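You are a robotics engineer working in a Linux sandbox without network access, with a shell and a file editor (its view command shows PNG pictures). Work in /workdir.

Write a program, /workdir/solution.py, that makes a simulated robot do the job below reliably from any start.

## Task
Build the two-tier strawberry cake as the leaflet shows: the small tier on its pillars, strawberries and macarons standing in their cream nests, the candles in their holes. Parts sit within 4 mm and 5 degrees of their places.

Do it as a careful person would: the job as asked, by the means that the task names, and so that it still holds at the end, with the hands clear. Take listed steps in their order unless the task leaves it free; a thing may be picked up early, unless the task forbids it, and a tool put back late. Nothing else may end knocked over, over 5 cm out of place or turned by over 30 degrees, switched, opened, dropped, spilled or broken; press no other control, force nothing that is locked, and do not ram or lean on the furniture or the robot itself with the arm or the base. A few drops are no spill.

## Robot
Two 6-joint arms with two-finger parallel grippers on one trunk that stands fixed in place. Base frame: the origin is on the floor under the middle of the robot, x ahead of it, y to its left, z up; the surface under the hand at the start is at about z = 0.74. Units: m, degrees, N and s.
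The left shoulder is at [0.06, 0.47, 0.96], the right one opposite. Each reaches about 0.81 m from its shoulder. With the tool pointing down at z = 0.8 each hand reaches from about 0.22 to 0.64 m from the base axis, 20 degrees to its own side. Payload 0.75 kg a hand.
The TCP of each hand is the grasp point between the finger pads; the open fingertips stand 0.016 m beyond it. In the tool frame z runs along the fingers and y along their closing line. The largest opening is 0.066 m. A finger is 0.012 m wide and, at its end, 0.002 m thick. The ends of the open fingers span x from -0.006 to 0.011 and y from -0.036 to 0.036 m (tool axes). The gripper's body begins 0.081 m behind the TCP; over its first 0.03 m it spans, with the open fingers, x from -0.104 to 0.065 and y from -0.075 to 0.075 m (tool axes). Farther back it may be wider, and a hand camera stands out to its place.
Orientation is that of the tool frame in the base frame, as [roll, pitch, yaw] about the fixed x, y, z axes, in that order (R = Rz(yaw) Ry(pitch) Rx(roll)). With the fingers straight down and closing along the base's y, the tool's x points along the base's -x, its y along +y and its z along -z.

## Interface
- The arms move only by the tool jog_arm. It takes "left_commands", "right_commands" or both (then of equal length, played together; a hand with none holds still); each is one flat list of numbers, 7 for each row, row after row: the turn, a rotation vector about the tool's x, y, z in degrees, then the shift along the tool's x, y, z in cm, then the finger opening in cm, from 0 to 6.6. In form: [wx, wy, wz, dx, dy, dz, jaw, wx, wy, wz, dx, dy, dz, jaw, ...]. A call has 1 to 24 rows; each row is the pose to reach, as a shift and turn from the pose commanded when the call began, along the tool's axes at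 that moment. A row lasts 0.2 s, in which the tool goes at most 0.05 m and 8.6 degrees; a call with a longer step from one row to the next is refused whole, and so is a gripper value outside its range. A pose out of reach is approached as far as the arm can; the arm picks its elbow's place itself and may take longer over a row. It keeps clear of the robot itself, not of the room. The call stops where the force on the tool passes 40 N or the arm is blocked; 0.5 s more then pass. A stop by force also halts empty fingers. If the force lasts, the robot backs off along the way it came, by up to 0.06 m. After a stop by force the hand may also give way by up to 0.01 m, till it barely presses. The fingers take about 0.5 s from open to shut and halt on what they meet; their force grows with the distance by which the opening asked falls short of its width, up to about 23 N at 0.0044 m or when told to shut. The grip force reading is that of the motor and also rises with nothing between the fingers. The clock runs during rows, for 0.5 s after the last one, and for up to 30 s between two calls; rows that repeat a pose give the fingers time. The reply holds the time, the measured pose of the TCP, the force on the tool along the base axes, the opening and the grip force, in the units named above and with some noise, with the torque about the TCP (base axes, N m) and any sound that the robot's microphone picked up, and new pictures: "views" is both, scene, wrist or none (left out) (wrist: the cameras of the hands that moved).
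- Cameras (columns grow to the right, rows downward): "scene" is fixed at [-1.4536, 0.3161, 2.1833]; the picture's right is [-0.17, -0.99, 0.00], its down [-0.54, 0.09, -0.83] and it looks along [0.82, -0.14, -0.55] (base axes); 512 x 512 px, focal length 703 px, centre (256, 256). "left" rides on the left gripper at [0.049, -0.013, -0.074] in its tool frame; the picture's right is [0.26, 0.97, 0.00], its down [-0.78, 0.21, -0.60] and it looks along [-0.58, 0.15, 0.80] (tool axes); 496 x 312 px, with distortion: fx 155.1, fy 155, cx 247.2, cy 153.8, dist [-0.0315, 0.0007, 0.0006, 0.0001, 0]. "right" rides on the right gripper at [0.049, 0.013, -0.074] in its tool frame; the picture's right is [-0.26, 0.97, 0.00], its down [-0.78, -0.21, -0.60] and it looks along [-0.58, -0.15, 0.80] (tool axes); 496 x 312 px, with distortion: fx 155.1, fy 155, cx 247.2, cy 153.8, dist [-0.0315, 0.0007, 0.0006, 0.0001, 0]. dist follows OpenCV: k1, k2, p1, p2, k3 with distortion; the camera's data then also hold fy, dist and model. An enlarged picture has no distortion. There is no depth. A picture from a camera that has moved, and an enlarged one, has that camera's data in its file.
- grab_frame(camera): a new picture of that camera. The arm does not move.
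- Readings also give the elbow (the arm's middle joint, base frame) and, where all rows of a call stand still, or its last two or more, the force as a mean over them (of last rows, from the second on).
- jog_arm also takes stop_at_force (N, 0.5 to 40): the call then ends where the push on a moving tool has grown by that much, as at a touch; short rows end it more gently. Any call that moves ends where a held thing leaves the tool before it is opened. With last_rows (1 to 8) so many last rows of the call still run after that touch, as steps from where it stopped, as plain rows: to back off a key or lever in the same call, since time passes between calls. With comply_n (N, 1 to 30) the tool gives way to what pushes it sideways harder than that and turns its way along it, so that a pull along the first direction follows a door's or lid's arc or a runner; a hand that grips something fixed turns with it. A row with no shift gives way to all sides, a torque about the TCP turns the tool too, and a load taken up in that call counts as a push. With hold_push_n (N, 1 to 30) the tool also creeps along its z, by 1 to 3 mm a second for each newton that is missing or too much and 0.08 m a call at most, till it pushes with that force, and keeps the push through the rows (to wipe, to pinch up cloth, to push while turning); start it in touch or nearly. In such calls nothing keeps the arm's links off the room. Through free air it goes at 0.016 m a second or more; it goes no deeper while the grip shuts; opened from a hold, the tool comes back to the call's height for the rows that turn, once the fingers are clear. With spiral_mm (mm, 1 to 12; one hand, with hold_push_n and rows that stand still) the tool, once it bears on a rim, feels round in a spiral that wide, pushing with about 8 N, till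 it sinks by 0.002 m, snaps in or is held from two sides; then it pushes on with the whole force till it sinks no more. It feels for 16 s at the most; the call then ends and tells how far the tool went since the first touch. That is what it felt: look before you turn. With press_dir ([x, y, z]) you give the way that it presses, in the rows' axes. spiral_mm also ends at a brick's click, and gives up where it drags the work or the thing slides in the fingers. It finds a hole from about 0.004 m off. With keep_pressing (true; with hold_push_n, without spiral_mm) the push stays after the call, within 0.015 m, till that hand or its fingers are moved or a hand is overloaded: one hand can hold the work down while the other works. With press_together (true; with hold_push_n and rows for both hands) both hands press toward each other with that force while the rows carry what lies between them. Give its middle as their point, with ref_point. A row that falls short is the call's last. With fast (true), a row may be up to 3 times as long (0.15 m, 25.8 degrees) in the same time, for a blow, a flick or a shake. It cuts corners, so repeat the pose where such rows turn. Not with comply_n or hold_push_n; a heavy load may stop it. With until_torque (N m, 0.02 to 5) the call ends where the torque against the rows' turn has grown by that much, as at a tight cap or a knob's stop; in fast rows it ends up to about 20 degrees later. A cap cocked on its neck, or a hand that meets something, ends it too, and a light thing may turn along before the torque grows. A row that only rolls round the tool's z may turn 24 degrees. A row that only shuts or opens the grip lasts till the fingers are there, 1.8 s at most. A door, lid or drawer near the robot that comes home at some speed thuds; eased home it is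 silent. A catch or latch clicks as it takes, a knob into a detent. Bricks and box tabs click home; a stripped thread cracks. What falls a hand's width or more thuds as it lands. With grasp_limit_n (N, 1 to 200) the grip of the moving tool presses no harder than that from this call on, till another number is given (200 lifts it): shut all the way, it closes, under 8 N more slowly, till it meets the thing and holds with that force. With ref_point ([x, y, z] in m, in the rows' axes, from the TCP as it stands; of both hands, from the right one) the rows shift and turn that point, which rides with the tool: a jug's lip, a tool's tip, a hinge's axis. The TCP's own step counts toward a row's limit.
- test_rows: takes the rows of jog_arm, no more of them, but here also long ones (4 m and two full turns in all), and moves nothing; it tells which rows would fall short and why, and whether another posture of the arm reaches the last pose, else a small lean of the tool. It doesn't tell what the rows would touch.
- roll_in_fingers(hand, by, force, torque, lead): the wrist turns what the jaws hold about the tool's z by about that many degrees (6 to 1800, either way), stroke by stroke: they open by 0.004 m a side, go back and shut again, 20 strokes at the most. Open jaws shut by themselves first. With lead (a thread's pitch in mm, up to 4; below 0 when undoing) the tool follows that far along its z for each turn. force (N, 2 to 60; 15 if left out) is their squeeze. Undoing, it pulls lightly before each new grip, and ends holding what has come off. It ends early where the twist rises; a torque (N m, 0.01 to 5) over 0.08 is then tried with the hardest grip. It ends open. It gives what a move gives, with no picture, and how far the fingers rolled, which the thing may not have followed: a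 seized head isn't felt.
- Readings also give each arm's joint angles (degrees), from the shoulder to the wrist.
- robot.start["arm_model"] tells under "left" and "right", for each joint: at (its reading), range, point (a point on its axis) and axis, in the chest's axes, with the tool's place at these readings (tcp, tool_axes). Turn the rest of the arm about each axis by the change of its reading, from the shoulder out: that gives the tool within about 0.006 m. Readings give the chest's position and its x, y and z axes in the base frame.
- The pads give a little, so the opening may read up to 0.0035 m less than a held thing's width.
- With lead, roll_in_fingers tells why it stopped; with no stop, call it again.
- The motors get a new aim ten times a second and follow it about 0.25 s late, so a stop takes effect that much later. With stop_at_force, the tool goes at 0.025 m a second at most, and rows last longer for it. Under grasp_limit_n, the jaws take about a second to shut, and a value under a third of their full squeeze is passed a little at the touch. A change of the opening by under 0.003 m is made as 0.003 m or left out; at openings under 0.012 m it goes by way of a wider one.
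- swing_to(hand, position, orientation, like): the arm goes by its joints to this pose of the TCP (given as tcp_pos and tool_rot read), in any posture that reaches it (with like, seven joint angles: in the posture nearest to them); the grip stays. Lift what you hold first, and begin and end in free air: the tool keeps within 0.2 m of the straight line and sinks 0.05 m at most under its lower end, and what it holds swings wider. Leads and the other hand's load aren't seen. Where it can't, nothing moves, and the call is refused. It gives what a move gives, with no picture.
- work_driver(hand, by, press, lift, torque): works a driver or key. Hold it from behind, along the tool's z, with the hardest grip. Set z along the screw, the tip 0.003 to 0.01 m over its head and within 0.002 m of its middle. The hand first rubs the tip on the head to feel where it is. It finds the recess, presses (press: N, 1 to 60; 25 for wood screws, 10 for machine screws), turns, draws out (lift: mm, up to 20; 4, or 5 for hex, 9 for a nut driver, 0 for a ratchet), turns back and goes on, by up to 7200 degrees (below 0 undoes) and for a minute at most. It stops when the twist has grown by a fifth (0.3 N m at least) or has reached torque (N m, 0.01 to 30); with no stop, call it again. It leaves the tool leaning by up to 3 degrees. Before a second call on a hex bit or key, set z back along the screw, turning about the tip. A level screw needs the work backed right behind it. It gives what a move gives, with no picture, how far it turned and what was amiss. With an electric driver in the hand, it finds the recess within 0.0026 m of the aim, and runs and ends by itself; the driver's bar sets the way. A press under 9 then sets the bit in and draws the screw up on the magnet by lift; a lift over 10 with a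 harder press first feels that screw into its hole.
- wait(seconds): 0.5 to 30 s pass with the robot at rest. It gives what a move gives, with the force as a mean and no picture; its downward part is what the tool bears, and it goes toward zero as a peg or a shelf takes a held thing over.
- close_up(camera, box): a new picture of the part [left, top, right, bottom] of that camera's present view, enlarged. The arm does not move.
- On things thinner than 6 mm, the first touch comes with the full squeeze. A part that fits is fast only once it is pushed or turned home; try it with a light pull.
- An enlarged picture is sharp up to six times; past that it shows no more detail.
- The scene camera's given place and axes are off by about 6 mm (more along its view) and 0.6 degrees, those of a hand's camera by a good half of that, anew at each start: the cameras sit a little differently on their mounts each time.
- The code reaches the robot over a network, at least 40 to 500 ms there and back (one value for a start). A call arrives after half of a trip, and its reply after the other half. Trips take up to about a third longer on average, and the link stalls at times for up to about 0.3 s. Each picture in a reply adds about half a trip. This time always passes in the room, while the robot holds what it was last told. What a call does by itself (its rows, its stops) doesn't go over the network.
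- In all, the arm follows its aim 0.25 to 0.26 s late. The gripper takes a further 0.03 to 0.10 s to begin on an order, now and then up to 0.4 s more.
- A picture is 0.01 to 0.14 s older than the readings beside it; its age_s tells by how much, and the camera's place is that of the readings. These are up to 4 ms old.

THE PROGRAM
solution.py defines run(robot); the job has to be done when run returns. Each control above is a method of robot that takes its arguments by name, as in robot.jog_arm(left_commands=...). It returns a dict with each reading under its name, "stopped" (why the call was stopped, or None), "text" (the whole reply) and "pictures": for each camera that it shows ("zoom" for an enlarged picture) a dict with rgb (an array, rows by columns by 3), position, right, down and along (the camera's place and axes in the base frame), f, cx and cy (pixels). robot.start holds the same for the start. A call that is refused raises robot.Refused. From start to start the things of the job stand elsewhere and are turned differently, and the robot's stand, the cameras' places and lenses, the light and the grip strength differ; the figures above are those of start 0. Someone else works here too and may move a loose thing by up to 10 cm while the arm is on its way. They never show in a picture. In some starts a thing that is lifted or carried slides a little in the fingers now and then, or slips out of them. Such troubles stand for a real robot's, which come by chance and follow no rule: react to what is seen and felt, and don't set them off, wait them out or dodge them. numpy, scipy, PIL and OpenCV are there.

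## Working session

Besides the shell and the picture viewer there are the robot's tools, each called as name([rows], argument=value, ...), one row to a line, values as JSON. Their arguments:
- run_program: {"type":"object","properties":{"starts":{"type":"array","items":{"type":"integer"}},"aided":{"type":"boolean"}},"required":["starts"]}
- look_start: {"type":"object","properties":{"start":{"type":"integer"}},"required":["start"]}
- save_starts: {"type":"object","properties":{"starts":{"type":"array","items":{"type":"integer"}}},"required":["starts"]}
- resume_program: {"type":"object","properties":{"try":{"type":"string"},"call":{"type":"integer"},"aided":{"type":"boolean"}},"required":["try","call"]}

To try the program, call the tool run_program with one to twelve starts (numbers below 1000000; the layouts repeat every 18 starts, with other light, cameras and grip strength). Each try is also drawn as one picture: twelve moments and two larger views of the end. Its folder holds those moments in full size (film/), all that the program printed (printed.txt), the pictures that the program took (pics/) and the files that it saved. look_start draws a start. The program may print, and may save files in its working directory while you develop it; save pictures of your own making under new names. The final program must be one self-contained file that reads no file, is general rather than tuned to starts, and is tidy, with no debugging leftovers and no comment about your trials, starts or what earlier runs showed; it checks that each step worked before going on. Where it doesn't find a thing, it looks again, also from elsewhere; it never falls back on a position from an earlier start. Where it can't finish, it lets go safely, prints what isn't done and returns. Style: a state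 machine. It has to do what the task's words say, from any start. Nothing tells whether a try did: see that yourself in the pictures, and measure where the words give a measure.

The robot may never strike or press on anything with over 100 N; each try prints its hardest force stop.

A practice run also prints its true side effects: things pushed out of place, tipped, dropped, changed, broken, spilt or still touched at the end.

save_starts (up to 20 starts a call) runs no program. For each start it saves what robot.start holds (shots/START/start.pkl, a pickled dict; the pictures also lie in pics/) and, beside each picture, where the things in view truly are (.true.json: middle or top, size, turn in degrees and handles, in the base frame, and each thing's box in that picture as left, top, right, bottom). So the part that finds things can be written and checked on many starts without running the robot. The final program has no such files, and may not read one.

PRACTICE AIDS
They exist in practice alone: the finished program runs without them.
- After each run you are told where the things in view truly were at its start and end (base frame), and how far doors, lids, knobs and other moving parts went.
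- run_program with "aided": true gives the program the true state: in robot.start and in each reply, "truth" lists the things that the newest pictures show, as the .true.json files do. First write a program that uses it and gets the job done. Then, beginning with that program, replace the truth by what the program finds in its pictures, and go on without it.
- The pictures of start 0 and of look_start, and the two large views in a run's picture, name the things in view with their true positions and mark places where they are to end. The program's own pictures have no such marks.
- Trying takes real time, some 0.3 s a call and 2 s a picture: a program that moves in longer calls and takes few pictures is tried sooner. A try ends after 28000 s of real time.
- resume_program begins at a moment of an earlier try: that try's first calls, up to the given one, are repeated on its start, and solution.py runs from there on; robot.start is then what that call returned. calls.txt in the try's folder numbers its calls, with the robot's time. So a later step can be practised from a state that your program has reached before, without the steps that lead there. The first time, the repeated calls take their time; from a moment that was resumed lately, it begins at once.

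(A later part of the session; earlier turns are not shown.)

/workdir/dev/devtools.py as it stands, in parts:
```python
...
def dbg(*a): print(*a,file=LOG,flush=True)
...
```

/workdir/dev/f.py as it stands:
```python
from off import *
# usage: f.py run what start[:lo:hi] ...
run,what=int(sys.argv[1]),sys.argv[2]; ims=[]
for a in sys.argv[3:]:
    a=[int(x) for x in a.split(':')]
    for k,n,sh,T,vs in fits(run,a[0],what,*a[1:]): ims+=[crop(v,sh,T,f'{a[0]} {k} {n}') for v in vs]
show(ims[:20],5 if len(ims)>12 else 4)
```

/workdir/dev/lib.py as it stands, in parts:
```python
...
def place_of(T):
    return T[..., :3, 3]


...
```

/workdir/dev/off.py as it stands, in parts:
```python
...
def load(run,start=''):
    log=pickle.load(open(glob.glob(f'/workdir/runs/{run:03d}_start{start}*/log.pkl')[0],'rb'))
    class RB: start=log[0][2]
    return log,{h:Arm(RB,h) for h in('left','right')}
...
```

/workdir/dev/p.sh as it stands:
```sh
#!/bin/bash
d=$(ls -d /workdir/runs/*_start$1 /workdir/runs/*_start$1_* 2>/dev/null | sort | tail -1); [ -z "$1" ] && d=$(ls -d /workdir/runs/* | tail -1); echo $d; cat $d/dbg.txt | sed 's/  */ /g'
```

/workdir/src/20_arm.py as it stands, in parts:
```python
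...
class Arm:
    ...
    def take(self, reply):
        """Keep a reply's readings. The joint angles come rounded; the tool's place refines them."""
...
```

```bash
cd /workdir; for s in 0 3 5 9; do dev/p.sh $s | grep -v "anchor\|^strawb\|^macaron\|^candle\|^pillar\|File\|~~" | cut -c1-150 | head -70; done
```

```text
/workdir/runs/027_start0
cal 69 58 [548.23 19.56 813.44] -1.3 [0.545, 0.018, 0.781] -92.0 [0.67 1.24]
views 34 small [ 0.39 -0.25 0.8 ] 1
CP survey 112
MOVE pillar right 0.8 [ 581.52 -241.89 796.85] -> [579.27 49.21 813.44] tilt 53 52 t 179.3
 [114] near sup 1.00 [61] [61] [ 0.4 1.3 -0.4 -0.2 0.2 -0.2]
 [116] take [ 0.86 -0.18 -1.34]
 [117] width 0.013 0.014
 [126] grip sup 0.95 [91 99] [86 94] [-2.6 -1.1 -0.4 -1. 1.1 1.3]
 [126] line [ 1.37 -2.49 -83.87] 1.9158
 [133] grip sup 0.82 [90 97] [72 82] [ 0.3 -0.2 -1. -0.1 -0.5 0.1]
 [133] line [ 1.25 0.13 -58.16] 0.606
 [141] grip sup 0.81 [91 97] [75 78] [ 0. -0. 0.3 0. 0. -0. ]
 [141] line [ 0.18 -0.02 -53.72] 0.0554
 [142] lower 16.0 3.0368 [ -1.71 0.11 -40.76] [0.6 2.7 3.9]
 [143] lower 16.0 0.3014 [ -2.14 0.32 -25.06] [ 0. -0.1 3.1]
 [144] lower 16.0 0.5211 [-1.88 0.19 -9.58] [0.8 0.9 2.8]
 [145] lower 10.2818 0.3074 [-1.85 -0.53 0.39] [1. 2.1 3.4]
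 [151] seat sup 0.90 [70 72] [59 69] [-0.2 0.3 -1.9 0.3 -0. 0.8]
 TRUE [-1.05 -0.65 -0. ] 0 6.0
MOVE pillar right 0.3 [ 588.98 -292.82 796.9 ] -> [518.58 50.61 813.44] tilt 38 38 t 262.3
 [155] near sup 0.89 [91] [81] [-0.9 -0.4 -0.2 -0.1 0. 0.1]
 [157] take [ 0.86 -0.64 -0.95]
 [158] width 0.013 0.014
 [166] grip sup 0.84 [ 89 100] [72 86] [-0.8 -0.8 -1. -0. 1.2 -0.1]
 [166] line [ 2.28 -0.21 -79.09] 1.4198
 [174] grip sup 0.84 [90 96] [81 76] [-4.1 0.7 1.4 0.1 1.3 0.1]
 [174] line [ -0.72 -2.36 -59.09] 1.1637
 [181] grip sup 0.82 [90 97] [78 76] [-0.4 0.2 0.6 0.1 0.6 -0. ]
 [181] line [ 0.1 0.58 -56.04] 0.6331
 [182] lower 16.0 1.4413 [ -1.64 -0.14 -41.52] [0. 1.2 3.2]
 [183] lower 16.0 2.3891 [ -1.29 0.77 -27.9 ] [-6.7 -6.6 3. ]
 [184] lower 16.0 0.6048 [ -2.4 -1.26 -12.51] [0.6 1.6 3.8]
 [185] lower 13.2094 -0.4794 [-2.2 -2. 1.18] [0.6 2.2 4.6]
 [191] seat sup 0.76 [67 74] [54 53] [-1.1 -1.4 0.5 0.7 -0.6 1.4]
 TRUE [-0.35 0.95 -0. ] 0 -26.0
MOVE pillar right 0.3 [ 596.95 -344.09 796.88] -> [577.87 -11.49 813.44] tilt 38 38 t 330.4
 [195] near sup 0.81 [91] [74] [-1.4 -0.5 -0.3 -0.2 0.1 0. ]
 [198] take [-0.2 1.03 -0.19]
 [199] width 0.013 0.014
 [207] grip sup 0.82 [ 89 101] [75 81] [-2.5 -0.7 -1.6 -0.4 0.1 0.2]
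 [207] line [ -1.96 -1.89 -82.16] 0.7776
 [213] grip sup 0.89 [88 97] [71 94] [-0.2 -0. -0.2 -0. -0.1 -0. ]
 [213] line [ -0.49 -0.2 -56.03] 0.5075
 [214] lower 16.0 4.223 [ -1.32 0.07 -44.25] [1.1 1.2 2.8]
 [220] seat sup 0.96 [60 71] [57 69] [-0.1 -0.1 -2.1 -0. -0. 1.7]
 TRUE [-0.65 0.05 -0. ] 0 -28.0
MOVE pillar right 0.1 [ 604.52 -395.71 796.28] -> [517.18 -10.09 813.44] tilt 31 30 t 377.1
 [224] near sup 0.88 [84] [74] [-1.6 -0.6 -0.1 -0.2 0.3 -0.1]
 [226] take [0. 0.43 0.55]
 [227] width 0.013 0.014
 [235] grip sup 0.89 [ 61 104] [55 92] [-0.6 -0.7 -0.8 -0.3 0.1 0.1]
 [235] line [ 0.76 -2.1 -77.76] 0.6647
 [244] grip sup 0.81 [ 66 102] [55 81] [-0.3 -0. 0.8 0. -0.3 -0.1]
 [244] line [ -0.63 -0.7 -55.58] 0.3621
 [245] lower 16.0 0.4235 [ -1.02 -0.65 -40. ] [1.1 1.2 3.5]
 [246] lower 16.0 0.8316 [ -0.84 -0.15 -24.83] [-0.6 0.6 2.3]
 [247] lower 16.0 -0.6858 [-0.48 0.26 -8.14] [0.1 0.3 3.4]
 [248] lower 8.8445 -0.5422 [-1.22 -0.3 1.24] [0. 1.1 3.5]
 [254] seat sup 0.90 [44 72] [36 68] [-0.4 -0.9 -1.9 -1.6 0.4 -1.1]
 TRUE [-0.95 0.65 -0. ] 0 -27.0
CP pillar 254
MOVE strawberry left 0.8 [685.1 245.73 758.31] -> [609.7 78.26 820.44] tilt 39 38 t 437.2
 [256] near sup 0.75 [72] [54] [ 0.1 0. 0.3 0.1 -0.3 0.8]
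 [259] take [ 0.11 -0.75 0.34]
 [260] width 0.0307 0.0293
 [268] grip sup 0.90 [56 31] [49 29] [-1.2 -0.4 1. -1.3 0.2 0.7]
 [268] line [ -2.23 1.34 -33.81] 1.3372
 [273] grip sup 0.88 [55 29] [47 27] [ 1.4 -0.2 -0.5 -0.2 -4.7 0.7]
 [273] line [ -0.58 0.59 -14.9 ] 4.6685
/workdir/runs/027_start3
cal 66 62 [556.58 -10.86 814.14] -0.8 [0.56, -0.012, 0.781] -91.0 [0.58 0.91]
views 36 small [ 0.35 -0.29 0.8 ] 1
CP survey 118
MOVE pillar right 0.4 [ 647.34 -261.01 797.64] -> [587.33 19.09 814.14] tilt 45 45 t 184.8
 [120] near sup 1.00 [98] [98] [ 0.6 0.7 -0. 0. -0.3 -0.1]
 [124] take [ 2.43 -1.22 3.91]
 [130] take [ 2.14 -0.35 3.69]
 [134] take [-0.1 -0.71 1.52]
 [135] width 0.0132 0.014
 [144] grip sup 0.81 [ 94 106] [72 89] [-2.2 -0.1 0.4 0.1 0.4 -0.2]
 [144] line [ -3.18 -2.7 -84.54] 0.1326
 [153] grip sup 0.85 [ 94 102] [76 90] [-0.6 0.1 0. -0.1 -0.1 0. ]
 [153] line [ 0.5 -0.44 -56.08] 0.2417
 [154] lower 16.0 4.8611 [ -0.79 0.19 -44.95] [0.2 0.1 2.4]
 [160] seat sup 0.95 [64 72] [58 71] [ 0.1 -0.4 -2.2 0.1 -0.1 2.1]
 TRUE [ 0.25 0.05 -0. ] 0 -12.0
MOVE pillar right 0.2 [ 637.93 -311.67 797.58] -> [586.53 -41.62 814.14] tilt 37 38 t 288.2
 [164] near sup 0.98 [93] [91] [-0.3 -0. 0. -0. 0.1 0.2]
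 [168] take [-0.64 -0.98 -0.42]
 [169] width 0.0132 0.014
 [177] grip sup 0.88 [ 87 101] [69 97] [-3.7 1.2 -0.1 0.6 -0.5 -0.5]
 [177] line [ -0.44 -5.58 -82.12] 0.742
 [186] grip sup 0.90 [ 87 100] [77 91] [ 0.1 0.1 0.3 -0.1 -0.1 0. ]
 [186] line [ -0.49 -0.82 -57.29] 0.2819
 [193] grip sup 0.87 [86 99] [68 93] [ 0.1 -0.2 -0.2 -0.1 -0.1 0. ]
 [193] line [ 0.56 -0.29 -54.95] 0.1032
 [194] lower 16.0 0.2187 [ -0.85 0.03 -39.17] [-0.4 -1.5 2.5]
 [195] lower 16.0 2.4749 [ -0.18 1.35 -25.65] [0.7 1.6 3.7]
 [196] lower 16.0 2.0776 [ -1.19 0.95 -11.73] [1.9 1.5 4.2]
 [197] lower 12.4272 0.0517 [-0.33 0.05 0.65] [1.1 1.1 5.5]
 [203] seat sup 0.96 [64 70] [58 70] [ 0.1 0.1 -2.4 -0.3 0. -0.3]
 TRUE [ 0.05 0.75 -0. ] 0 -61.0
MOVE pillar right 0.2 [ 629.06 -363.23 797.9 ] -> [526.63 19.89 814.14] tilt 38 38 t 364.2
 [207] near sup 0.95 [93] [88] [-0. 0.6 0.1 0.1 -0.1 -0.3]
 [213] take [-0.39 1.39 -1.02]
 [214] width 0.0132 0.014
 [223] grip sup 0.87 [ 91 100] [73 93] [-2.7 -0.2 -0.8 -0.8 0.3 0.5]
 [223] line [ -1.35 -1.4 -81.57] 1.0961
 [234] grip sup 0.86 [90 97] [75 85] [-0.9 -0. 0.3 0.1 -0.1 -0.1]
 [234] line [ 1.12 1.19 -53.42] 0.503
 [244] grip sup 0.82 [90 96] [72 80] [-0.1 0.1 0. 0.1 0.1 -0.2]
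 [244] line [ 0.5 -0.28 -53.25] 0.3068
 [245] lower 16.0 6.745 [ -1.69 -1.72 -44. ] [0.6 1. 3.2]
 [251] seat sup 0.85 [62 71] [47 66] [-0.8 -1.1 -1.1 -0.4 -0. -1.7]
 TRUE [-0.05 0.25 -0. ] 0 -43.0
MOVE pillar right 0.1 [ 620.33 -414.33 797.86] -> [525.83 -40.82 814.14] tilt 23 23 t 456.6
 [255] near sup 1.00 [79] [79] [-0.7 0.3 0.1 0.1 0. 0.2]
 [259] take [0.97 1.53 1.08]
 [260] width 0.0132 0.014
 [268] grip sup 0.91 [ 59 102] [49 98] [ 0.3 -0.5 -1.2 -0.9 -0.2 0.3]
 [268] line [ 2.69 -4.22 -81.32] 1.0872
 [276] grip sup 0.88 [ 63 100] [57 86] [-1.6 0. -0.7 -0. -0.7 0. ]
 [276] line [ -0.87 -1.79 -55.34] 0.3025
 [283] grip sup 0.87 [ 63 101] [57 86] [ 0.6 -0. 0.4 0.1 -0.4 -0. ]
 [283] line [ 0.22 -0.79 -56.04] 0.3211
 [284] lower 16.0 2.5418 [ -2.13 -1.14 -42.58] [1.9 2.8 2.3]
 [285] lower 16.0 -0.6163 [ -1.72 -0.83 -25.97] [-6.3 -5. 0.8]
 [286] lower 16.0 3.0571 [ -1.38 0.34 -13.02] [1.5 1.9 3.2]
 [287] lower 13.7242 0.0402 [-1.33 -0.26 0.66] [0.9 0.9 4. ]
 [293] seat sup 0.96 [46 72] [41 72] [-0.3 -0.8 -2.3 -0.1 -0.1 -0.4]
 TRUE [-0.25 -1.05 -0. ] 0 -58.0
CP pillar 293
MOVE strawberry left 1.0 [281.13 388.04 757.53] -> [617.47 48.44 821.14] tilt 44 45 t 528.1
 [296] near sup 0.75 [65] [49] [-0.1 -1.6 0.8 0. -0.6 -0.8]
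 [300] take [-0.67 -0.55 -0.87]
 [301] width 0.0306 0.0293
 [311] grip sup 0.89 [42 30] [36 28] [-0.9 0.5 1.9 0.6 3.2 0.8]
 [311] line [ -1.35 0.82 -37.9 ] 3.5089
 [322] grip sup 0.86 [42 29] [35 26] [ 0.3 0. -0.2 -0. 0.4 -0.5]
/workdir/runs/027_start5
cal 64 57 [537.91 -55.82 813.88] -0.6 [0.536, -0.054, 0.781] -90.0 [0.39 0.83]
views 34 small [ 0.44 -0.29 0.8 ] 1
CP survey 109
MOVE pillar right 0.1 [ 665.71 -290.19 796.32] -> [568.59 -25.8 813.88] tilt 38 38 t 182.6
 [111] near sup 0.84 [88] [74] [-1.1 0.5 -0.1 0.2 -0. -0.4]
 [115] take [-1.14 0.29 0.64]
 [116] width 0.0131 0.014
 [124] grip sup 0.84 [80 65] [62 60] [-2.4 -0.6 -1.5 -0.4 -0.4 0.2]
 [124] line [ -0.29 -0.83 -80.89] 0.6673
 [130] grip sup 0.90 [81 95] [69 89] [-0.2 0.1 0.2 -0. 0.1 -0.1]
 [130] line [ 0.02 -0.41 -56.12] 0.1367
 [131] lower 16.0 3.0551 [ -0.84 -0.31 -43.18] [0.3 1.9 2.4]
 [132] lower 16.0 -1.095 [ -0.54 -0.31 -26.08] [0.2 1.2 2.6]
 [133] lower 16.0 -0.2122 [-0.91 -0.3 -9.87] [-0.3 1.2 4. ]
 [134] lower 10.5689 1.3651 [-0.88 -0.21 -0.67] [0.9 1.5 2.9]
 [140] seat sup 0.91 [51 72] [44 68] [ 0.2 -0.5 -1.8 -0.2 0.2 1.2]
 TRUE [ 0.31 -0.02 -0. ] 0 -47.0
MOVE pillar right 0.0 [ 666.66 -342.12 796.8 ] -> [567.93 -86.51 813.88] tilt 30 30 t 254.4
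 [144] near sup 0.96 [84] [81] [-1.5 0.3 -0.1 0.2 -0. 0.1]
 [148] take [ 0.32 -0.34 0.49]
 [149] width 0.0131 0.014
 [157] grip sup 0.90 [71 73] [60 69] [-2.8 -0.4 -1.2 -0.2 0.7 -0. ]
 [157] line [ -0.95 -1.87 -80.71] 0.67
 [165] grip sup 0.93 [78 69] [71 65] [ 0.1 0. 0.7 -0. 0.1 -0.1]
 [165] line [ -0. -0.23 -56.07] 0.0488
 [166] lower 16.0 2.7416 [ -1.62 -0.28 -42.81] [-1.3 0.6 2.7]
 [167] lower 16.0 1.1907 [ -1.83 0.02 -28. ] [1. 0.9 3. ]
 [168] lower 16.0 1.1939 [ -2. -0.24 -13.19] [0.2 1.7 4.2]
 [169] lower 13.8945 5.8873 [-2.76 -1.33 -5.19] [-2. -2.1 8.8]
 [175] seat sup 0.95 [59 55] [55 53] [-0. -0.3 -2.2 0.1 -0.3 -0.3]
 TRUE [-0.02 -0.31 -0. ] 0 -67.0
MOVE pillar right 0.0 [ 659.91 -396.54 800.14] -> [507.88 -25.14 813.88] tilt 29 30 t 323.5
 [179] near sup 0.97 [86] [83] [ 1.3 2.6 0. 0.3 -0.1 -0. ]
 [181] take [ 0.97 -0.83 0.14]
 [182] width 0.0131 0.014
 [192] grip sup 0.83 [ 84 109] [71 90] [-3.8 -0.5 3.8 0.4 -1.2 -0.3]
 [192] line [ -6.6 -4.9 -77.41] 1.6828
 [199] grip sup 0.87 [ 84 107] [73 93] [-0.6 0.1 0.5 -0.1 0.3 -0. ]
 [199] line [ 0.76 -0.5 -56.77] 0.3253
 [200] lower 16.0 -0.2418 [ -0.8 -0.49 -40.55] [1.2 0.9 3.7]
 [201] lower 16.0 0.388 [ -1.5 -0.49 -24.94] [ 0. -0.5 3.4]
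 [202] lower 16.0 0.2822 [-1.39 -0.27 -9.22] [0.2 2. 2.6]
 [203] lower 9.9203 1.5197 [-1.54 -0.51 -0.82] [1.2 0.8 5.3]
 [209] seat sup 0.91 [60 72] [50 70] [-0. 0.6 -1.7 0.1 0.1 2.1]
 TRUE [ 0.02 -0.69 -0. ] 0 -51.0
no move pillar [ 0.51 -0.09 0.81]
CP pillar 209
MOVE strawberry left 0.9 [264.35 264.56 759.25] -> [598.66 3.62 820.88] tilt 44 45 t 391.2
 [212] near sup 0.94 [65] [61] [-0.4 0.2 0.4 -0.1 -0.8 1.2]
 [214] take [-0.82 -0.38 -0.13]
 [215] width 0.0307 0.0293
 [226] grip sup 0.80 [40 24] [30 21] [-2.6 -0.1 3.1 -0.2 10.6 -0.4]
 [226] line [ -1.33 4.87 -35.83] 10.834
 [233] grip sup 0.90 [39 29] [34 27] [ 1. -0.2 -0.5 -0.3 -1.1 -0. ]
 [233] line [ 0.74 -0.22 -16.64] 0.9006
 [234] lower 17.4472 0.0934 [-0.76 -0.5 0.61] [-9.4 5.9 1.2]
 [240] seat sup 0.87 [64 26] [54 24] [-1.3 -1.4 0. -7.3 2.5 2.9]
 TRUE [-0.76 0.55 1.85] 0 57.0
MOVE strawberry right 0.8 [321.87 -13.44 758.3 ] -> [ 597.35 -116.58 820.88] tilt 23 23 t 462.5
 [243] near sup 0.91 [68] [62] [-0.6 0.1 0.2 -0.4 0.1 0.2]
 [246] take [-0.48 0.15 -0.31]
 [247] width 0.0304 0.0293
 [257] grip sup 0.82 [52 50] [42 42] [-1.2 -0.9 0.8 1. 1.4 0.2]
 [257] line [ -1.68 0.74 -37.72] 1.8508
 [263] grip sup 0.83 [51 52] [40 46] [-0.1 0.1 -0.2 -0.7 -3.8 -0.1]
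 [263] line [ 0.28 -2.29 -15.13] 3.7915
 [269] grip sup 0.87 [51 49] [43 44] [-0.1 -0. 0.1 0.7 3.1 -0.3]
 [269] line [ 1.17 2.29 -12.3 ] 3.2588
 [274] grip sup 0.86 [51 49] [42 44] [-0. -0. 0. 0.5 0.7 0.1]
/workdir/runs/027_start9
cal 67 58 [542.83 -58.27 813.71] -5.2 [0.545, -0.058, 0.781] -96.0 [0.54 0.86]
views 34 small [ 0.41 -0.32 0.8 ] 1
CP survey 111
MOVE pillar right 0.2 [ 620.38 -318.63 796.93] -> [575.8 -30.77 813.71] tilt 37 38 t 173.6
 [114] near sup 1.00 [89] [89] [-1.5 -2.4 -0.8 0. -0.2 -0. ]
 [118] take [ 0.04 -0.47 -0.47]
 [119] width 0.013 0.014
 [128] grip sup 0.85 [ 91 103] [77 87] [-3.4 -0.5 1.1 0. 0.5 -0.1]
 [128] line [ -1.95 -2.58 -79.98] 0.1612
 [136] grip sup 0.89 [ 92 100] [80 90] [ 0.5 0. 0.4 0.2 -0.2 0. ]
 [136] line [ -0.11 0.85 -54.93] 0.1337
 [137] lower 16.0 -0.4578 [ -0.07 1.78 -38.47] [-4.3 -2.5 1.3]
 [138] lower 16.0 2.1163 [ -0.76 1.15 -24.59] [0. 1.4 3.7]
 [139] lower 16.0 -0.9759 [-1.22 0.76 -7.61] [0.6 0.6 3.6]
 [140] lower 8.3119 0.8225 [-1.02 0.52 -0.12] [0.2 0.1 3.2]
 [146] seat sup 0.95 [64 72] [60 69] [-0.1 -0.6 -2.1 -0.5 0.1 0. ]
 TRUE [ 0.03 -0.5 -0. ] 0 -73.0
MOVE pillar right 0.0 [ 649.04 -418.75 796.24] -> [515.33 -25.3 813.71] tilt 30 30 t 251.4
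 [150] near sup 0.96 [84] [81] [-1. -0.4 -0.3 -0. 0. -0.2]
 [152] take [-0.55 -0.21 0.8 ]
 [153] width 0.0132 0.014
 [162] grip sup 0.93 [ 87 107] [ 77 103] [-1.4 -0.8 1.9 -0.1 0.2 0.1]
 [162] line [ 0.24 -1.19 -78.63] 0.4465
 [169] grip sup 0.88 [ 84 103] [79 86] [-2.6 0.2 -0.1 -0.2 0. 0. ]
 [169] line [ -0.67 -1.04 -56.51] 0.2574
 [179] grip sup 0.90 [ 85 102] [79 89] [ 0.7 -0.2 -0.2 0. -0.5 -0. ]
 [179] line [ 1.6 2.13 -53.08] 0.1002
 [185] grip sup 0.90 [ 85 103] [81 89] [-0.1 0.1 0.3 0. 0.3 -0.1]
 [185] line [ 0.82 0.96 -55.16] 0.5747
 [190] grip sup 0.87 [ 84 103] [80 82] [-0.4 0.1 0.1 -0. 0.2 -0.1]
 [190] line [ 0.59 -0.34 -56.51] 0.1959
 [191] lower 16.0 -0.2178 [ -0.75 -0.65 -40.31] [ 0.2 -0.8 3.8]
 [192] lower 16.0 1.1194 [ -0.63 -0.25 -25.43] [-0.1 -0.4 3.1]
 [193] lower 16.0 0.7384 [ -0.61 -0.01 -10.16] [0.4 2.5 2.5]
 [194] lower 10.8637 0.5709 [-0.49 -0.36 0.13] [1.7 2.1 2.3]
 [200] seat sup 0.91 [61 71] [53 67] [ 0.1 -0.4 -2.1 0.2 -0. -3. ]
 TRUE [ 0.5 0.03 -0. ] 0 -30.0
MOVE pillar right 0.0 [ 605.45 -269.48 797.04] -> [570.32 -91.24 813.71] tilt 30 30 t 339.4
 [204] near sup 0.98 [84] [82] [-1.9 -0.9 -0.5 -0. -0.1 -0.1]
 [207] take [-1.5 -1.06 0.25]
 [208] width 0.0132 0.014
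 [216] grip sup 0.81 [84 65] [63 58] [-2.5 -0.2 0.5 0.6 -1.7 -0.3]
 [216] line [ -2.43 -3.76 -78.74] 1.5348
 [224] grip sup 0.86 [84 79] [78 62] [ 0. -0.1 1. -0.1 0.1 0.2]
 [224] line [ 0.9 0.82 -55.07] 0.3246
 [229] grip sup 0.86 [82 77] [76 60] [-0. 0. -0.1 0. 0. 0.1]
 [229] line [ 0.39 0.39 -56.07] 0.1713
 [230] lower 16.0 0.7243 [ -0.31 -0.08 -40.8 ] [2.1 2.6 2.9]
 [231] lower 16.0 1.2246 [ -0.72 -0.08 -26.02] [0.9 1.3 2.8]
 [232] lower 16.0 0.3064 [ -1.43 -0.65 -10.33] [-0.1 1.3 2.5]
 [233] lower 11.0281 -0.0496 [-0.97 -0.32 0.75] [-1.2 -0.5 2.8]
 [239] seat sup 0.87 [59 65] [56 52] [-0.3 -0.5 -2. -0.1 -0.1 0.6]
 TRUE [-0.5 -1.03 -0. ] 0 -58.0
MOVE pillar right 0.0 [ 634.67 -368.47 796.51] -> [509.86 -85.77 813.71] tilt 30 30 t 401.2
 [243] near sup 0.99 [84] [83] [-1.7 -1.1 -0.5 -0.2 0.3 -0.1]
 [245] take [-0.49 -0.37 0.28]
 [246] width 0.0132 0.014
 [254] grip sup 0.86 [ 63 107] [51 96] [-0.8 -0.8 1.1 0.2 -0.6 -0.1]
 [254] line [ -0.59 -0.74 -78.77] 0.3408
 [261] grip sup 0.85 [ 67 104] [63 83] [-1.6 0.2 0.7 -0.2 -0.5 0.1]
 [261] line [ -1.45 -2.37 -56.23] 0.571
 [266] grip sup 0.88 [ 67 103] [64 86] [-0.7 0. -0.7 -0. 0.5 -0. ]
 [266] line [ 1.33 0.86 -56.61] 0.4436
 [274] grip sup 0.92 [ 67 104] [66 91] [ 0.2 -0.1 0.6 -0.1 -0. 0. ]
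 [274] line [ 0.17 -0.34 -55.12] 0.096
 [275] lower 16.0 1.0049 [ -0.48 0.16 -40.13] [0.4 0.4 2.8]
 [276] lower 16.0 0.1202 [ -0.84 0.25 -24.25] [0.8 0.9 3.2]
 [277] lower 16.0 -0.8685 [ 0.08 0.32 -7.38] [ 0.1 -0.1 2.7]
 [278] lower 8.0772 1.2955 [-0.31 0.27 -0.6 ] [1.8 0.5 2.7]
```

```bash
cd /workdir; cat > dev/s.py <<'E'
import sys,glob,re
# compact summary: s.py run [starts]
run=sys.argv[1]
for d in sorted(glob.glob(f'/workdir/runs/{int(run):03d}_*')):
    st=re.search(r'start(\d+)',d).group(1)
    if len(sys.argv)>2 and st not in sys.argv[2:]: continue
    print('==',d.split('/')[-1]); cur=None
    def flush():
        if cur: print(cur['h'],f"n{cur['near']} tk{cur['take']} ln{cur['line']} g{min(cur['g'] or [0])} a{min(cur['a'] or [0])}",cur.get('lo',''),cur.get('seat',''),cur.get('true',''))
    for l in open(d+'/dbg.txt'):
        l=re.sub(r'\s+',' ',l).strip().replace('[ ','[').replace(' ]',']'); w=l.split()
        if not w: continue
        if w[0]=='MOVE':
            flush(); m=re.match(r'MOVE (\w{3})\w* (\w)\w* (\S+) .*-> \[(\d+)\S* (-?\d+)\S* (\d+).* tilt (\d+) (\d+) t (\d+)',l); cur=dict(h='%s %s c%s (%s,%s,%s) %s/%s t%s'%m.groups(),near='',take=0,line=0,g=[],a=[])
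        elif w[0].startswith('[') and cur and w[1] in ('near','take','width','grip','line','anchor','lower','seat'):
            k=w[1]
            if k=='near': cur['near']=w[3]; cur['h']+=' '+w[0]
            if k in('take','line'): cur[k]+=1
            if k=='grip': cur['g'].append(float(w[3]))
            if k=='anchor': cur['a'].append(float(w[4]))
            if k=='lower': cur['lo']='lo'+str([round(float(x),1) for x in re.search(r'\[([^\]]*)\] \[',l[6:]).group(1).split()]).replace(',','')
            if k=='seat': cur['seat']='s'+w[3]+l[l.rindex('['):]
        elif w[0]=='TRUE' and cur: cur['true']=l[5:]
        elif w[0] in('File','CP','views','strawberry','macaron','candle','pillar') or '~~' in l or '^^' in l: pass
        else: flush(); cur=None; print('  ',l[:170])
    flush()
E
python3 dev/s.py 27 | grep -v "^pil"; grep -A14 "MOVE macaron" runs/027_start3/dbg.txt | sed 's/  */ /g' | cut -c1-130| tail -32
```

```text
== 027_start0
   cal 69 58 [548.23 19.56 813.44] -1.3 [0.545, 0.018, 0.781] -92.0 [0.67 1.24]
str l c0.8 (609,78,820) 39/38 t437 [256] n0.75 tk1 ln4 g0.88 a0.72 lo[-2.0 -0.4 -0.3] s0.84[0.7 0.1 0.7 -1. -0.1 5.1] [0.53 0.3 1.85] 0 88.0
str l c0.5 (489,81,820) 15/15 t501 [296] n0.84 tk1 ln2 g0.83 a0.73 lo[-1.6 -1.2 0.6] s0.72[0.5 3.3 1.8 9.3 -1.3 -2.1] [0.7 0.53 1.85] 0 138.0
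str r c0.7 (606,-41,820) 37/38 t574 [330] n0.97 tk1 ln2 g0.87 a0.62 lo[-1.4 0.8 0.1] s0.83[1.4 0.6 0.6 0.3 -1.6 0.4] [0.3 0.47 1.85] 0 27.0
str r c0.6 (486,-39,820) 14/15 t632 [363] n0.93 tk1 ln3 g0.79 a0.7 lo[0.2 0.6 0.9] s0.86[-0.3 -0.3 1.3 0. 0. -1.] [-1.53 -0.3 1.85] 0 -146.0
mac l c0.5 (550,107,820) 0/15 t685 [392] n0.87 tk1 ln2 g0.87 a0.63 lo[-0.5 -0.4 -0.4] s0.86[-0.6 0.7 0.5 -2. 2.2 -0.2] 
   no move macaron [0.64 0.02 0.82]
mac l c0.8 (460,21,820) 0/15 t745 [426] n0.87 tk1 ln2 g0.84 a0.65 lo[-1.3 0.6 -0.4] s0.93[0.6 -0.1 0.8 -1.5 -2.4 -0.4] 
   no move macaron [0.55 -0.07 0.82]
   real 716 cpu 71 sim 807.4 {'swing_to': array([2. , 0.74]), 'jog_arm': array([245. , 513.33]), 'close_up': array([210. , 118.72])}
== 027_start3
   cal 66 62 [556.58 -10.86 814.14] -0.8 [0.56, -0.012, 0.781] -91.0 [0.58 0.91]
str l c1.0 (617,48,821) 44/45 t528 [296] n0.75 tk1 ln2 g0.86 a0.76 lo[-1.9 0.7 -0.8] s0.86[1.4 -0.1 0.9 -0.7 -1.1 1.1] [1.11 0.69 1.85] 0 87.0
str r c0.6 (615,-71,821) 38/38 t608 [334] n0.82 tk1 ln2 g0.87 a0.66 lo[-0.8 0.0 1.7] s0.84[1.2 0.2 1.1 0.6 -1.3 -4.6] [0.69 -0.11 1.85] 0 -153.0
str l c0.5 (497,50,821) 15/15 t664 [365] n0.88 tk1 ln4 g0.81 a0.61 lo[-1.0 0.2 -0.8] s0.71[-2.1 3.3 1.1 8.6 5.6 -0.8] [1.31 2.11 1.85] 0 -95.0
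str l c0.9 (495,-70,821) 38/38 t758 [415] n0.94 tk1 ln3 g0.85 a0.18 lo[-1.3 0.6 -0.8]  
   Traceback (most recent call last):
   try: experiment(rb)
   transfer(w,min(ms,key=lambda m:m.cost))
   come_near(w,m); take_hold(w,m); bring_over(w,m); line_up(w,m); lower(w,m); let_go(w,m); check_seat(w,m)
   views, _ = watch(world, move.arm, seat, part)
   corrections.append(anchor(world, camera, seat) if seat.tier else np.eye(4))
   raise Astray(tier)
   <run_path>.Astray: the large tier is not where it was
   real 713 cpu 69 sim 864.3 {'swing_to': array([2. , 0.8]), 'jog_arm': array([268. , 537.96]), 'close_up': array([190. , 92.73])}
== 027_start5
   cal 64 57 [537.91 -55.82 813.88] -0.6 [0.536, -0.054, 0.781] -90.0 [0.39 0.83]
   no move pillar [0.51 -0.09 0.81]
str l c0.9 (598,3,820) 44/45 t391 [212] n0.94 tk1 ln2 g0.8 a0.75 lo[-0.8 -0.5 0.6] s0.87[-1.3 -1.4 0. -7.3 2.5 2.9] [-0.76 0.55 1.85] 0 57.0
str r c0.8 (597,-116,820) 23/23 t462 [243] n0.91 tk1 ln4 g0.82 a0.68 lo[-1.4 -0.2 -6.3] s0.86[0.4 -0.4 1.3 -2.1 -1.2 -1.7] [-0.45 0.76 1.85] 0 -25.0
str l c0.6 (478,4,820) 38/38 t529 [284] n0.88 tk1 ln4 g0.79 a0.61 lo[-1.4 0.2 1.0] s0.87[-0.3 -0.5 0.9 -0.6 6.1 4.7] [0.45 -0.76 1.85] 0 -132.0
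str l c1.0 (477,-115,820) 44/45 t627 [333] n0.89 tk1 ln5 g0.84 a0.58 lo[-1.8 -0.8 1.2] s0.81[-0.7 2.4 1.6 5.9 3.3 -5.7] [0.76 0.45 1.85] 0 -62.0
   no move macaron [0.63 -0.06 0.82]
mac l c0.8 (538,32,820) 1/30 t733 [390] n0.87 tk1 ln2 g0.9 a0.65 lo[-0.2 -0.1 -0.5] s0.88[0.1 0.3 0.3 -1.3 -1.6 -0.1] [0.04 0.01 2.] 90 0.0
   no move macaron [0.54 -0.14 0.82]
mac l c0.9 (449,-54,820) 15/38 t802 [423] n0.91 tk1 ln2 g0.71 a0.84 lo[0.0 -0.1 -0.4] s0.87[-0.4 -1. 0.4 0.6 -0.4 -0.9] [-0.01 -0.96 2.] 90 -92.0
   real 752 cpu 62 sim 859.0 {'swing_to': array([2. , 0.91]), 'jog_arm': array([243. , 548.81]), 'close_up': array([205. , 129.33])}
== 027_start9
   cal 67 58 [542.83 -58.27 813.71] -5.2 [0.545, -0.058, 0.781] -96.0 [0.54 0.86]
str l c1.1 (608,-3,820) 45/45 t471 [287] n0.77 tk1 ln2 g0.91 a0.77 lo[-0.9 -1.0 0.8] s0.88[1.2 0.8 0.9 0.6 -1.5 -8.5] [0.72 0.56 1.85] 0 -128.0
str l c0.6 (488,7,820) 17/15 t529 [319] n0.79 tk1 ln3 g0.81 a0.76 lo[-0.6 -1.1 1.3] s0.85[-0.2 1.4 1. 0.8 2.7 5.] [1.44 0.72 1.85] 0 -80.0
   no move strawberry [0.6 -0.12 0.82]
str l c1.0 (477,-112,820) 53/53 t611 [360] n0.85 tk1 ln3 g0.76 a0.62 lo[-0.6 -0.4 2.8] s0.86[0.5 -0.1 1.5 -1.1 -2.3 1.4] [-1.72 0.44 1.85] 0 27.0
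mac l c0.7 (550,29,820) 1/30 t678 [399] n0.90 tk1 ln2 g0.87 a0.68 lo[-2.0 0.8 0.6] s0.85[0.5 -1.2 0.3 -1.9 1.4 -1.6] [43.07 285.36 -68.] 90 -3.0
   no move macaron [0.63 -0.07 0.82]
mac l c0.7 (455,-50,820) 0/30 t729 [429] n0.87 tk1 ln2 g0.82 a0.76 lo[-0.4 -0.4 -0.9] s0.89[0.5 -0.3 0.6 1.7 0.8 0.7] [0.64 0.07 2.] 90 -95.0
   no move macaron [0.53 -0.15 0.82]
   real 674 cpu 68 sim 780.5 {'swing_to': array([2. , 0.81]), 'jog_arm': array([245. , 483.94]), 'close_up': array([209. , 109.15])}
```

```bash
cd /workdir; tail -48 runs/027_start3/dbg.txt | head -32| sed 's/  */ /g' | cut -c1-130; cd dev; cat > tr.py <<'E'
from off import *
# when did things truly move? tr.py run start name
log=pickle.load(open(glob.glob(f'/workdir/runs/{int(sys.argv[1]):03d}_start{sys.argv[2]}*/log.pkl')[0],'rb')); n=0; last=None
for k,a,r in log[1:]:
    if 'text' in r: n+=1
    T=[(t['centre'],t['yaw'],t.get('tilt')) for t in r.get('truth',[]) if sys.argv[3] in t['name']]
    if T and T!=last: print(n,k,T); last=T
E
python3 tr.py 27 3 large; python3 f.py 27 near,grip,seat 3:410:470 5:280:335
```

```text
 [403] grip sup 0.84 [57 25] [47 22] [ 0.2 0.1 -0. 0.3 -1. 0.1]
 [403] line [ 0.83 -0.33 -14.91] 1.2546
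 [404] lower 15.5406 1.5421 [-0.97 0.18 -0.84] [ 0.8 -2. 4.1]
 [408] anchor left sup 0.74 [187] [138] [ 7.1 1.4 -0.3 -0.2 -0. -1.5]
 [410] anchor right sup 0.66 [195] [128] [ 8. 2. -0.2 0. -0. -1.7]
 [410] seat sup 0.71 [75 53] [51 40] [-2.1 3.3 1.1 8.6 5.6 -0.8]
 TRUE [1.31 2.11 1.85] 0 -95.0
MOVE strawberry left 0.9 [574.23 178.54 758.07] -> [495.69 -70.17 821.14] tilt 38 38 t 758.0
 [415] near sup 0.94 [72] [68] [ 0.4 1.6 -0. 0.6 1. 1.1]
 [422] take [ 1.46 0.19 -1.46]
 [423] width 0.0306 0.0293
 [431] anchor left sup 0.70 [183] [128] [ 7.7 1.2 -0. -0.1 0.2 -1.6]
 [433] anchor right sup 0.37 [109] [40] [ 1.7 -2.5 3.3 0.1 0.7 1.3]
 [433] grip sup 0.85 [61 26] [52 22] [-3. 0.9 4.9 -0.1 2.7 0.1]
 [433] line [ 3.21 5.79 -33.94] 2.5086
 [442] anchor left sup 0.70 [142] [99] [ 7.2 1.5 -0.1 -0. 0.3 -1.3]
 [444] anchor right sup 0.81 [64] [52] [ 7.9 2.4 0.6 0.5 0.3 -1.2]
 [444] grip sup 0.90 [56 25] [50 23] [ 2.7 -0.7 -2.6 -0.2 -3.7 0.2]
 [444] line [ 2.31 -0.56 -16.34] 3.9991
 [450] anchor left sup 0.67 [142] [95] [ 7.6 1.4 -0.2 0. 0.3 -1.4]
 [452] anchor right sup 0.77 [65] [50] [ 7.9 2.4 0.5 0.4 0.2 -1.2]
 [452] grip sup 0.88 [59 23] [51 21] [ 0.2 -0.1 -0.1 -0.2 -0.8 0.3]
 [452] line [ 0.68 0.06 -14.57] 0.6715
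 [453] lower 15.2216 3.6392 [-1.25 0.51 -2.94] [ 3.4 -4.4 2. ]
 [454] lower 3.6392 1.5422 [-1.32 0.63 -0.84] [-1.3 3.1 3.2]
 [458] anchor left sup 0.70 [194] [136] [ 7.8 1.2 0. -0.2 0.1 -1.7]
 [460] anchor right sup 0.18 [103] [19] [ 2.1 1. 0.7 -0.3 0.1 -0.3]
Traceback (most recent call last):
 File "solution.py", line 1661, in run
 try: experiment(rb)
 ~~~~~~~~~~^^^^
 File "solution.py", line 1695, in experiment
1 swing_to [([0.56, -0.012, 0.781], -91.0, 0)]
356 jog_arm [([0.56, -0.012, 0.78], -91.0, 0)]
357 jog_arm [([0.56, -0.012, 0.781], -91.0, 0)]
376 jog_arm [([0.568, -0.011, 0.781], -92.0, 0)]
```

View /workdir/dev/m.png

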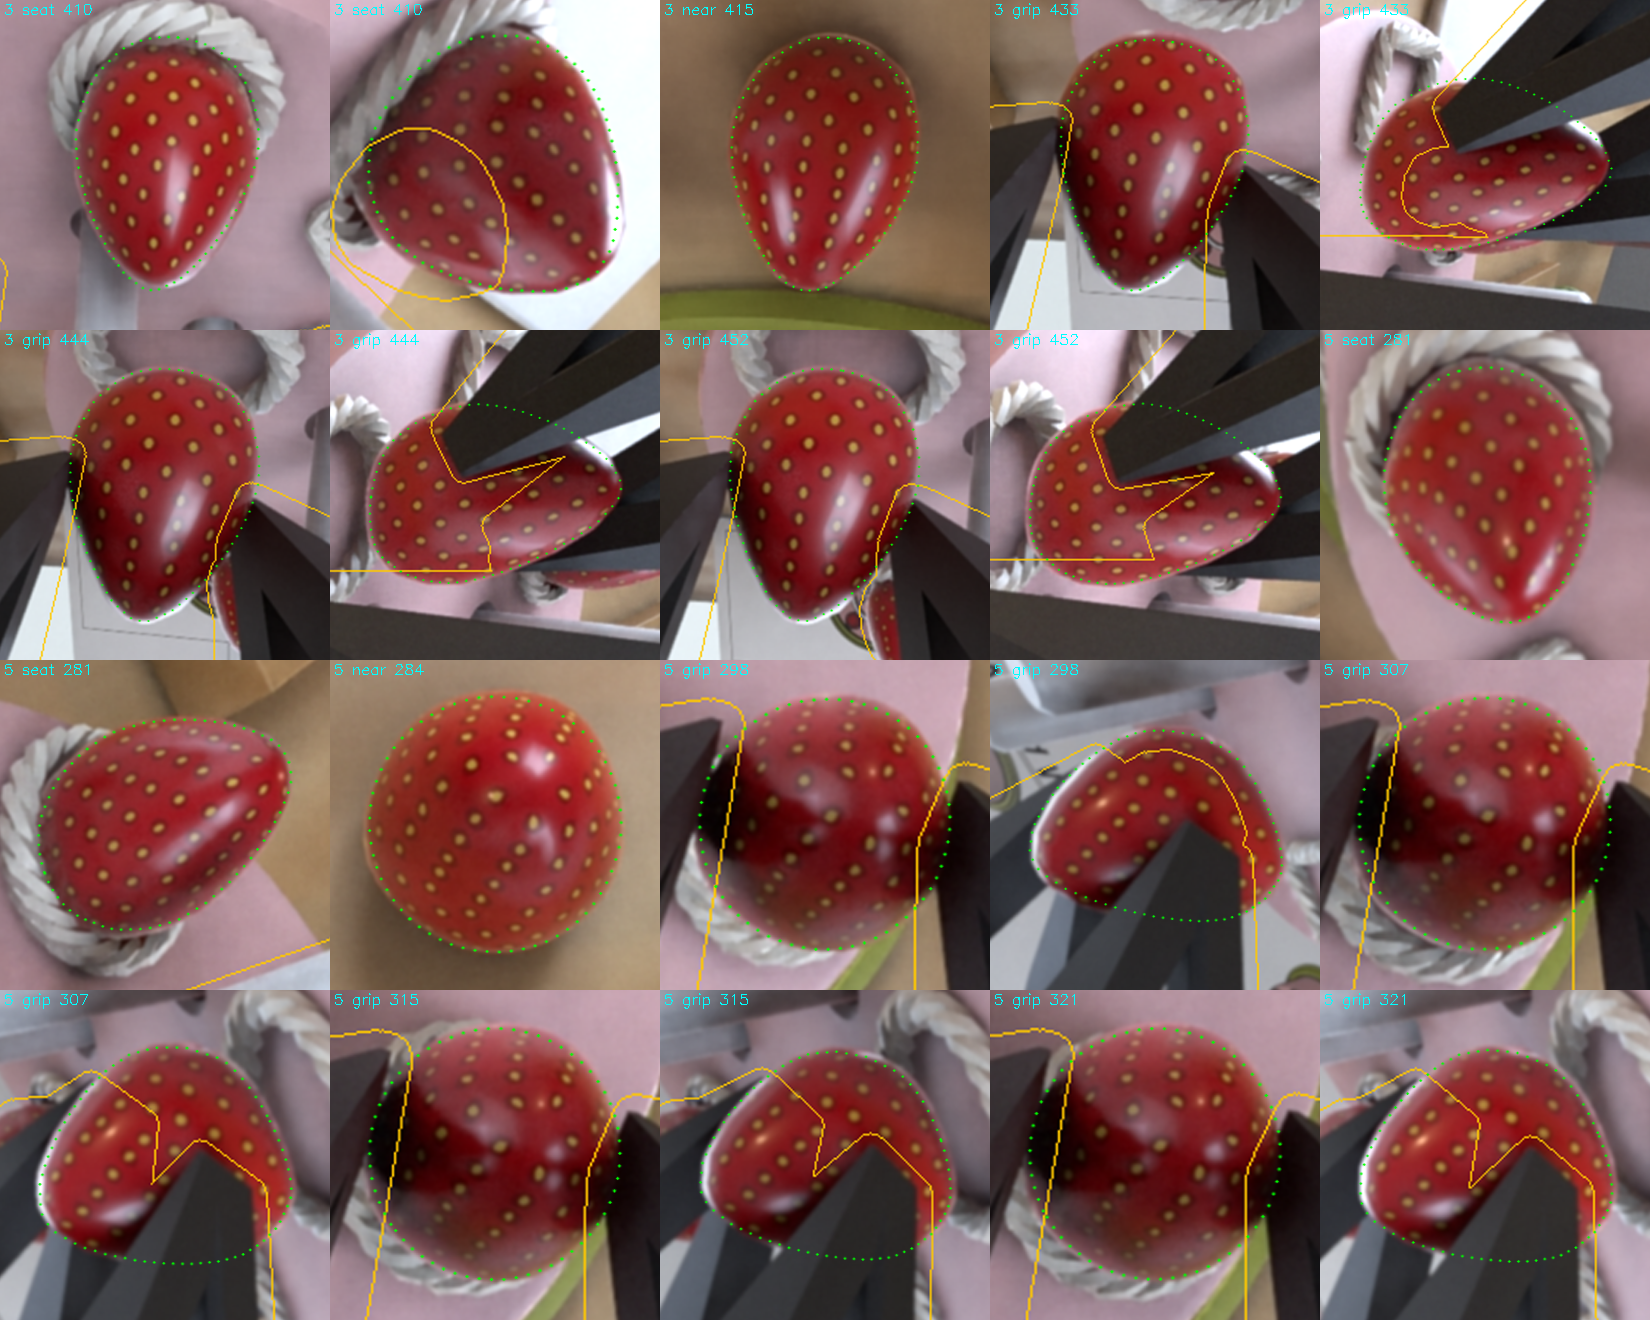

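```bash
cd /workdir; grep -A8 "t 664" runs/027_start3/dbg.txt | sed 's/  */ /g' | cut -c1-130; cd dev; cat > t9.py <<'E'
from off import *
log,arms=load(27,3); n=0
for k,a,r in log[1:]:
    if k=='cal':
        for h,m in arms.items(): m.offsets,m.mount,m.white=r['arms'][h]
    if 'text' in r: n+=1
    if 'left_tcp_pos' in r:
        for m in arms.values(): m.take(r)
    if 366<=n<=378 and 'text' in r:
        print(n,k,[(x,len(v)//7) for x,v in a.items() if 'comm' in x],[(place_of(m.tool)*1000).round() for m in arms.values()],r.get('left_ft_force'),r.get('right_ft_force'),r.get('left_gripper_width'))
        if n==376: print(r['text'][:700])
E
python3 t9.py
```

```text
MOVE strawberry left 0.5 [380.72 -20.53 758.12] -> [497.27 50.03 821.14] tilt 15 15 t 664.9
 [365] near sup 0.88 [67] [59] [ 0.3 -0. 0.4 0.5 -0. 0. ]
 [372] take [ 0.1 -0.21 -0.44]
 [373] width 0.0306 0.0293
 [380] anchor left sup 0.91 [152] [138] [ 7.5 1.4 -0.1 -0.3 -0.1 -1.6]
 [382] anchor right sup 0.61 [229] [140] [ 8.1 2. -0.4 -0. -0. -1.7]
 [382] grip sup 0.93 [55 36] [51 34] [-2.7 0.4 3.5 2.2 14.7 -0.5]
 [382] line [ 10.72 -2.24 -37.44] 14.7973
 [386] anchor left sup 0.88 [144] [126] [ 7. 1.5 -0.5 -0.1 -0. -1.5]
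366 jog_arm [('left_commands', 12)] [array([381., -18., 798.]), array([609., -88., 894.])] [-5.2, 9.9, 1.3] [5.6, 2.8, -1.7] 0.042
367 jog_arm [('left_commands', 13)] [array([379., -19., 797.]), array([609., -88., 894.])] [-7.3, 9.7, 1.9] [4.3, 2.7, -2.4] 0.042
368 jog_arm [('left_commands', 13)] [array([380., -18., 797.]), array([609., -88., 895.])] [-7.2, 9.6, 1.7] [4.9, 2.9, -1.2] 0.042
369 jog_arm [('left_commands', 13)] [array([380., -19., 799.]), array([609., -88., 895.])] [-3.1, 4.0, 2.6] [4.1, 2.2, -0.6] 0.042
370 jog_arm [('left_commands', 13)] [array([378., -16., 795.]), array([609., -89., 896.])] [-7.8, 9.3, 1.2] [4.6, 2.7, -0.5] 0.042
371 jog_arm [('left_commands', 13)] [array([379., -19., 797.]), array([610., -89., 896.])] [-7.7, 9.2, 1.8] [3.6, 2.6, -1.5] 0.042
372 jog_arm [('left_commands', 11)] [array([381., -21., 768.]), array([610., -89., 896.])] [-7.6, 9.1, 2.4] [3.5, 1.4, -1.9] 0.042
373 jog_arm [('left_commands', 3)] [array([383., -23., 769.]), array([610., -89., 896.])] [-0.4, -0.1, 1.3] [2.7, 1.8, 0.4] 0.0306
374 jog_arm [('left_commands', 12)] [array([382., -22., 792.]), array([610., -89., 897.])] [2.7, -4.5, -4.8] [3.2, 2.3, -0.8] 0.0306
375 jog_arm [('right_commands', 20)] [array([383., -23., 794.]), array([ 297., -470., 1134.])] [2.6, -4.2, -4.1] [4.9, 0.6, 4.3] 0.0306
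376 jog_arm [('left_commands', 9)] [array([501.,  51., 881.]), array([ 296., -470., 1134.])] [8.6, -7.7, -2.3] [4.5, 0.1, 3.3] 0.0306
time_s: 714.1
left_tcp_pos: [0.5031, 0.05, 0.8839]
left_tool_rot: [-177.5, 16.1, 136.6]
left_ft_force: [8.6, -7.7, -2.3]
left_torque: [0.08, 0.16, -0.07]
left_gripper_width: 0.0306
left_grip_force: 3.3
left_joint angles: [42.6, 46.6, 0.0, 52.4, 3.0, 65.0, -2.1]
left_elbow: [0.2509, 0.295, 1.1232]
right_tcp_pos: [0.301, -0.4757, 1.1347]
right_tool_rot: [-177.7, 21.5, 179.0]
right_ft_force: [4.5, 0.1, 3.3]
right_torque: [0.0, -0.06, 0.1]
right_gripper_width: 0.0426
right_grip_force: 0.1
right_joint angles: [1.2, -34.5, 0.0, 109.2, -3.2, 84.1, 2.4]
right_elbow: [-0.0609, -0.473, 1.2411]
left joints allow a turn about the tool's z of: [170.0, -170.0]
chest position: [0.0, 0.0, 0.96]
chest axes: 
377 jog_arm [('right_commands', 19)] [array([501.,  51., 882.]), array([555., -94., 894.])] [7.2, -6.2, -1.2] [-12.7, -7.6, 0.4] 0.0306
378 jog_arm [('right_commands', 3)] [array([501.,  51., 882.]), array([556., -94., 894.])] [8.1, -6.7, -2.0] [-9.0, -4.1, 1.0] 0.0306
```

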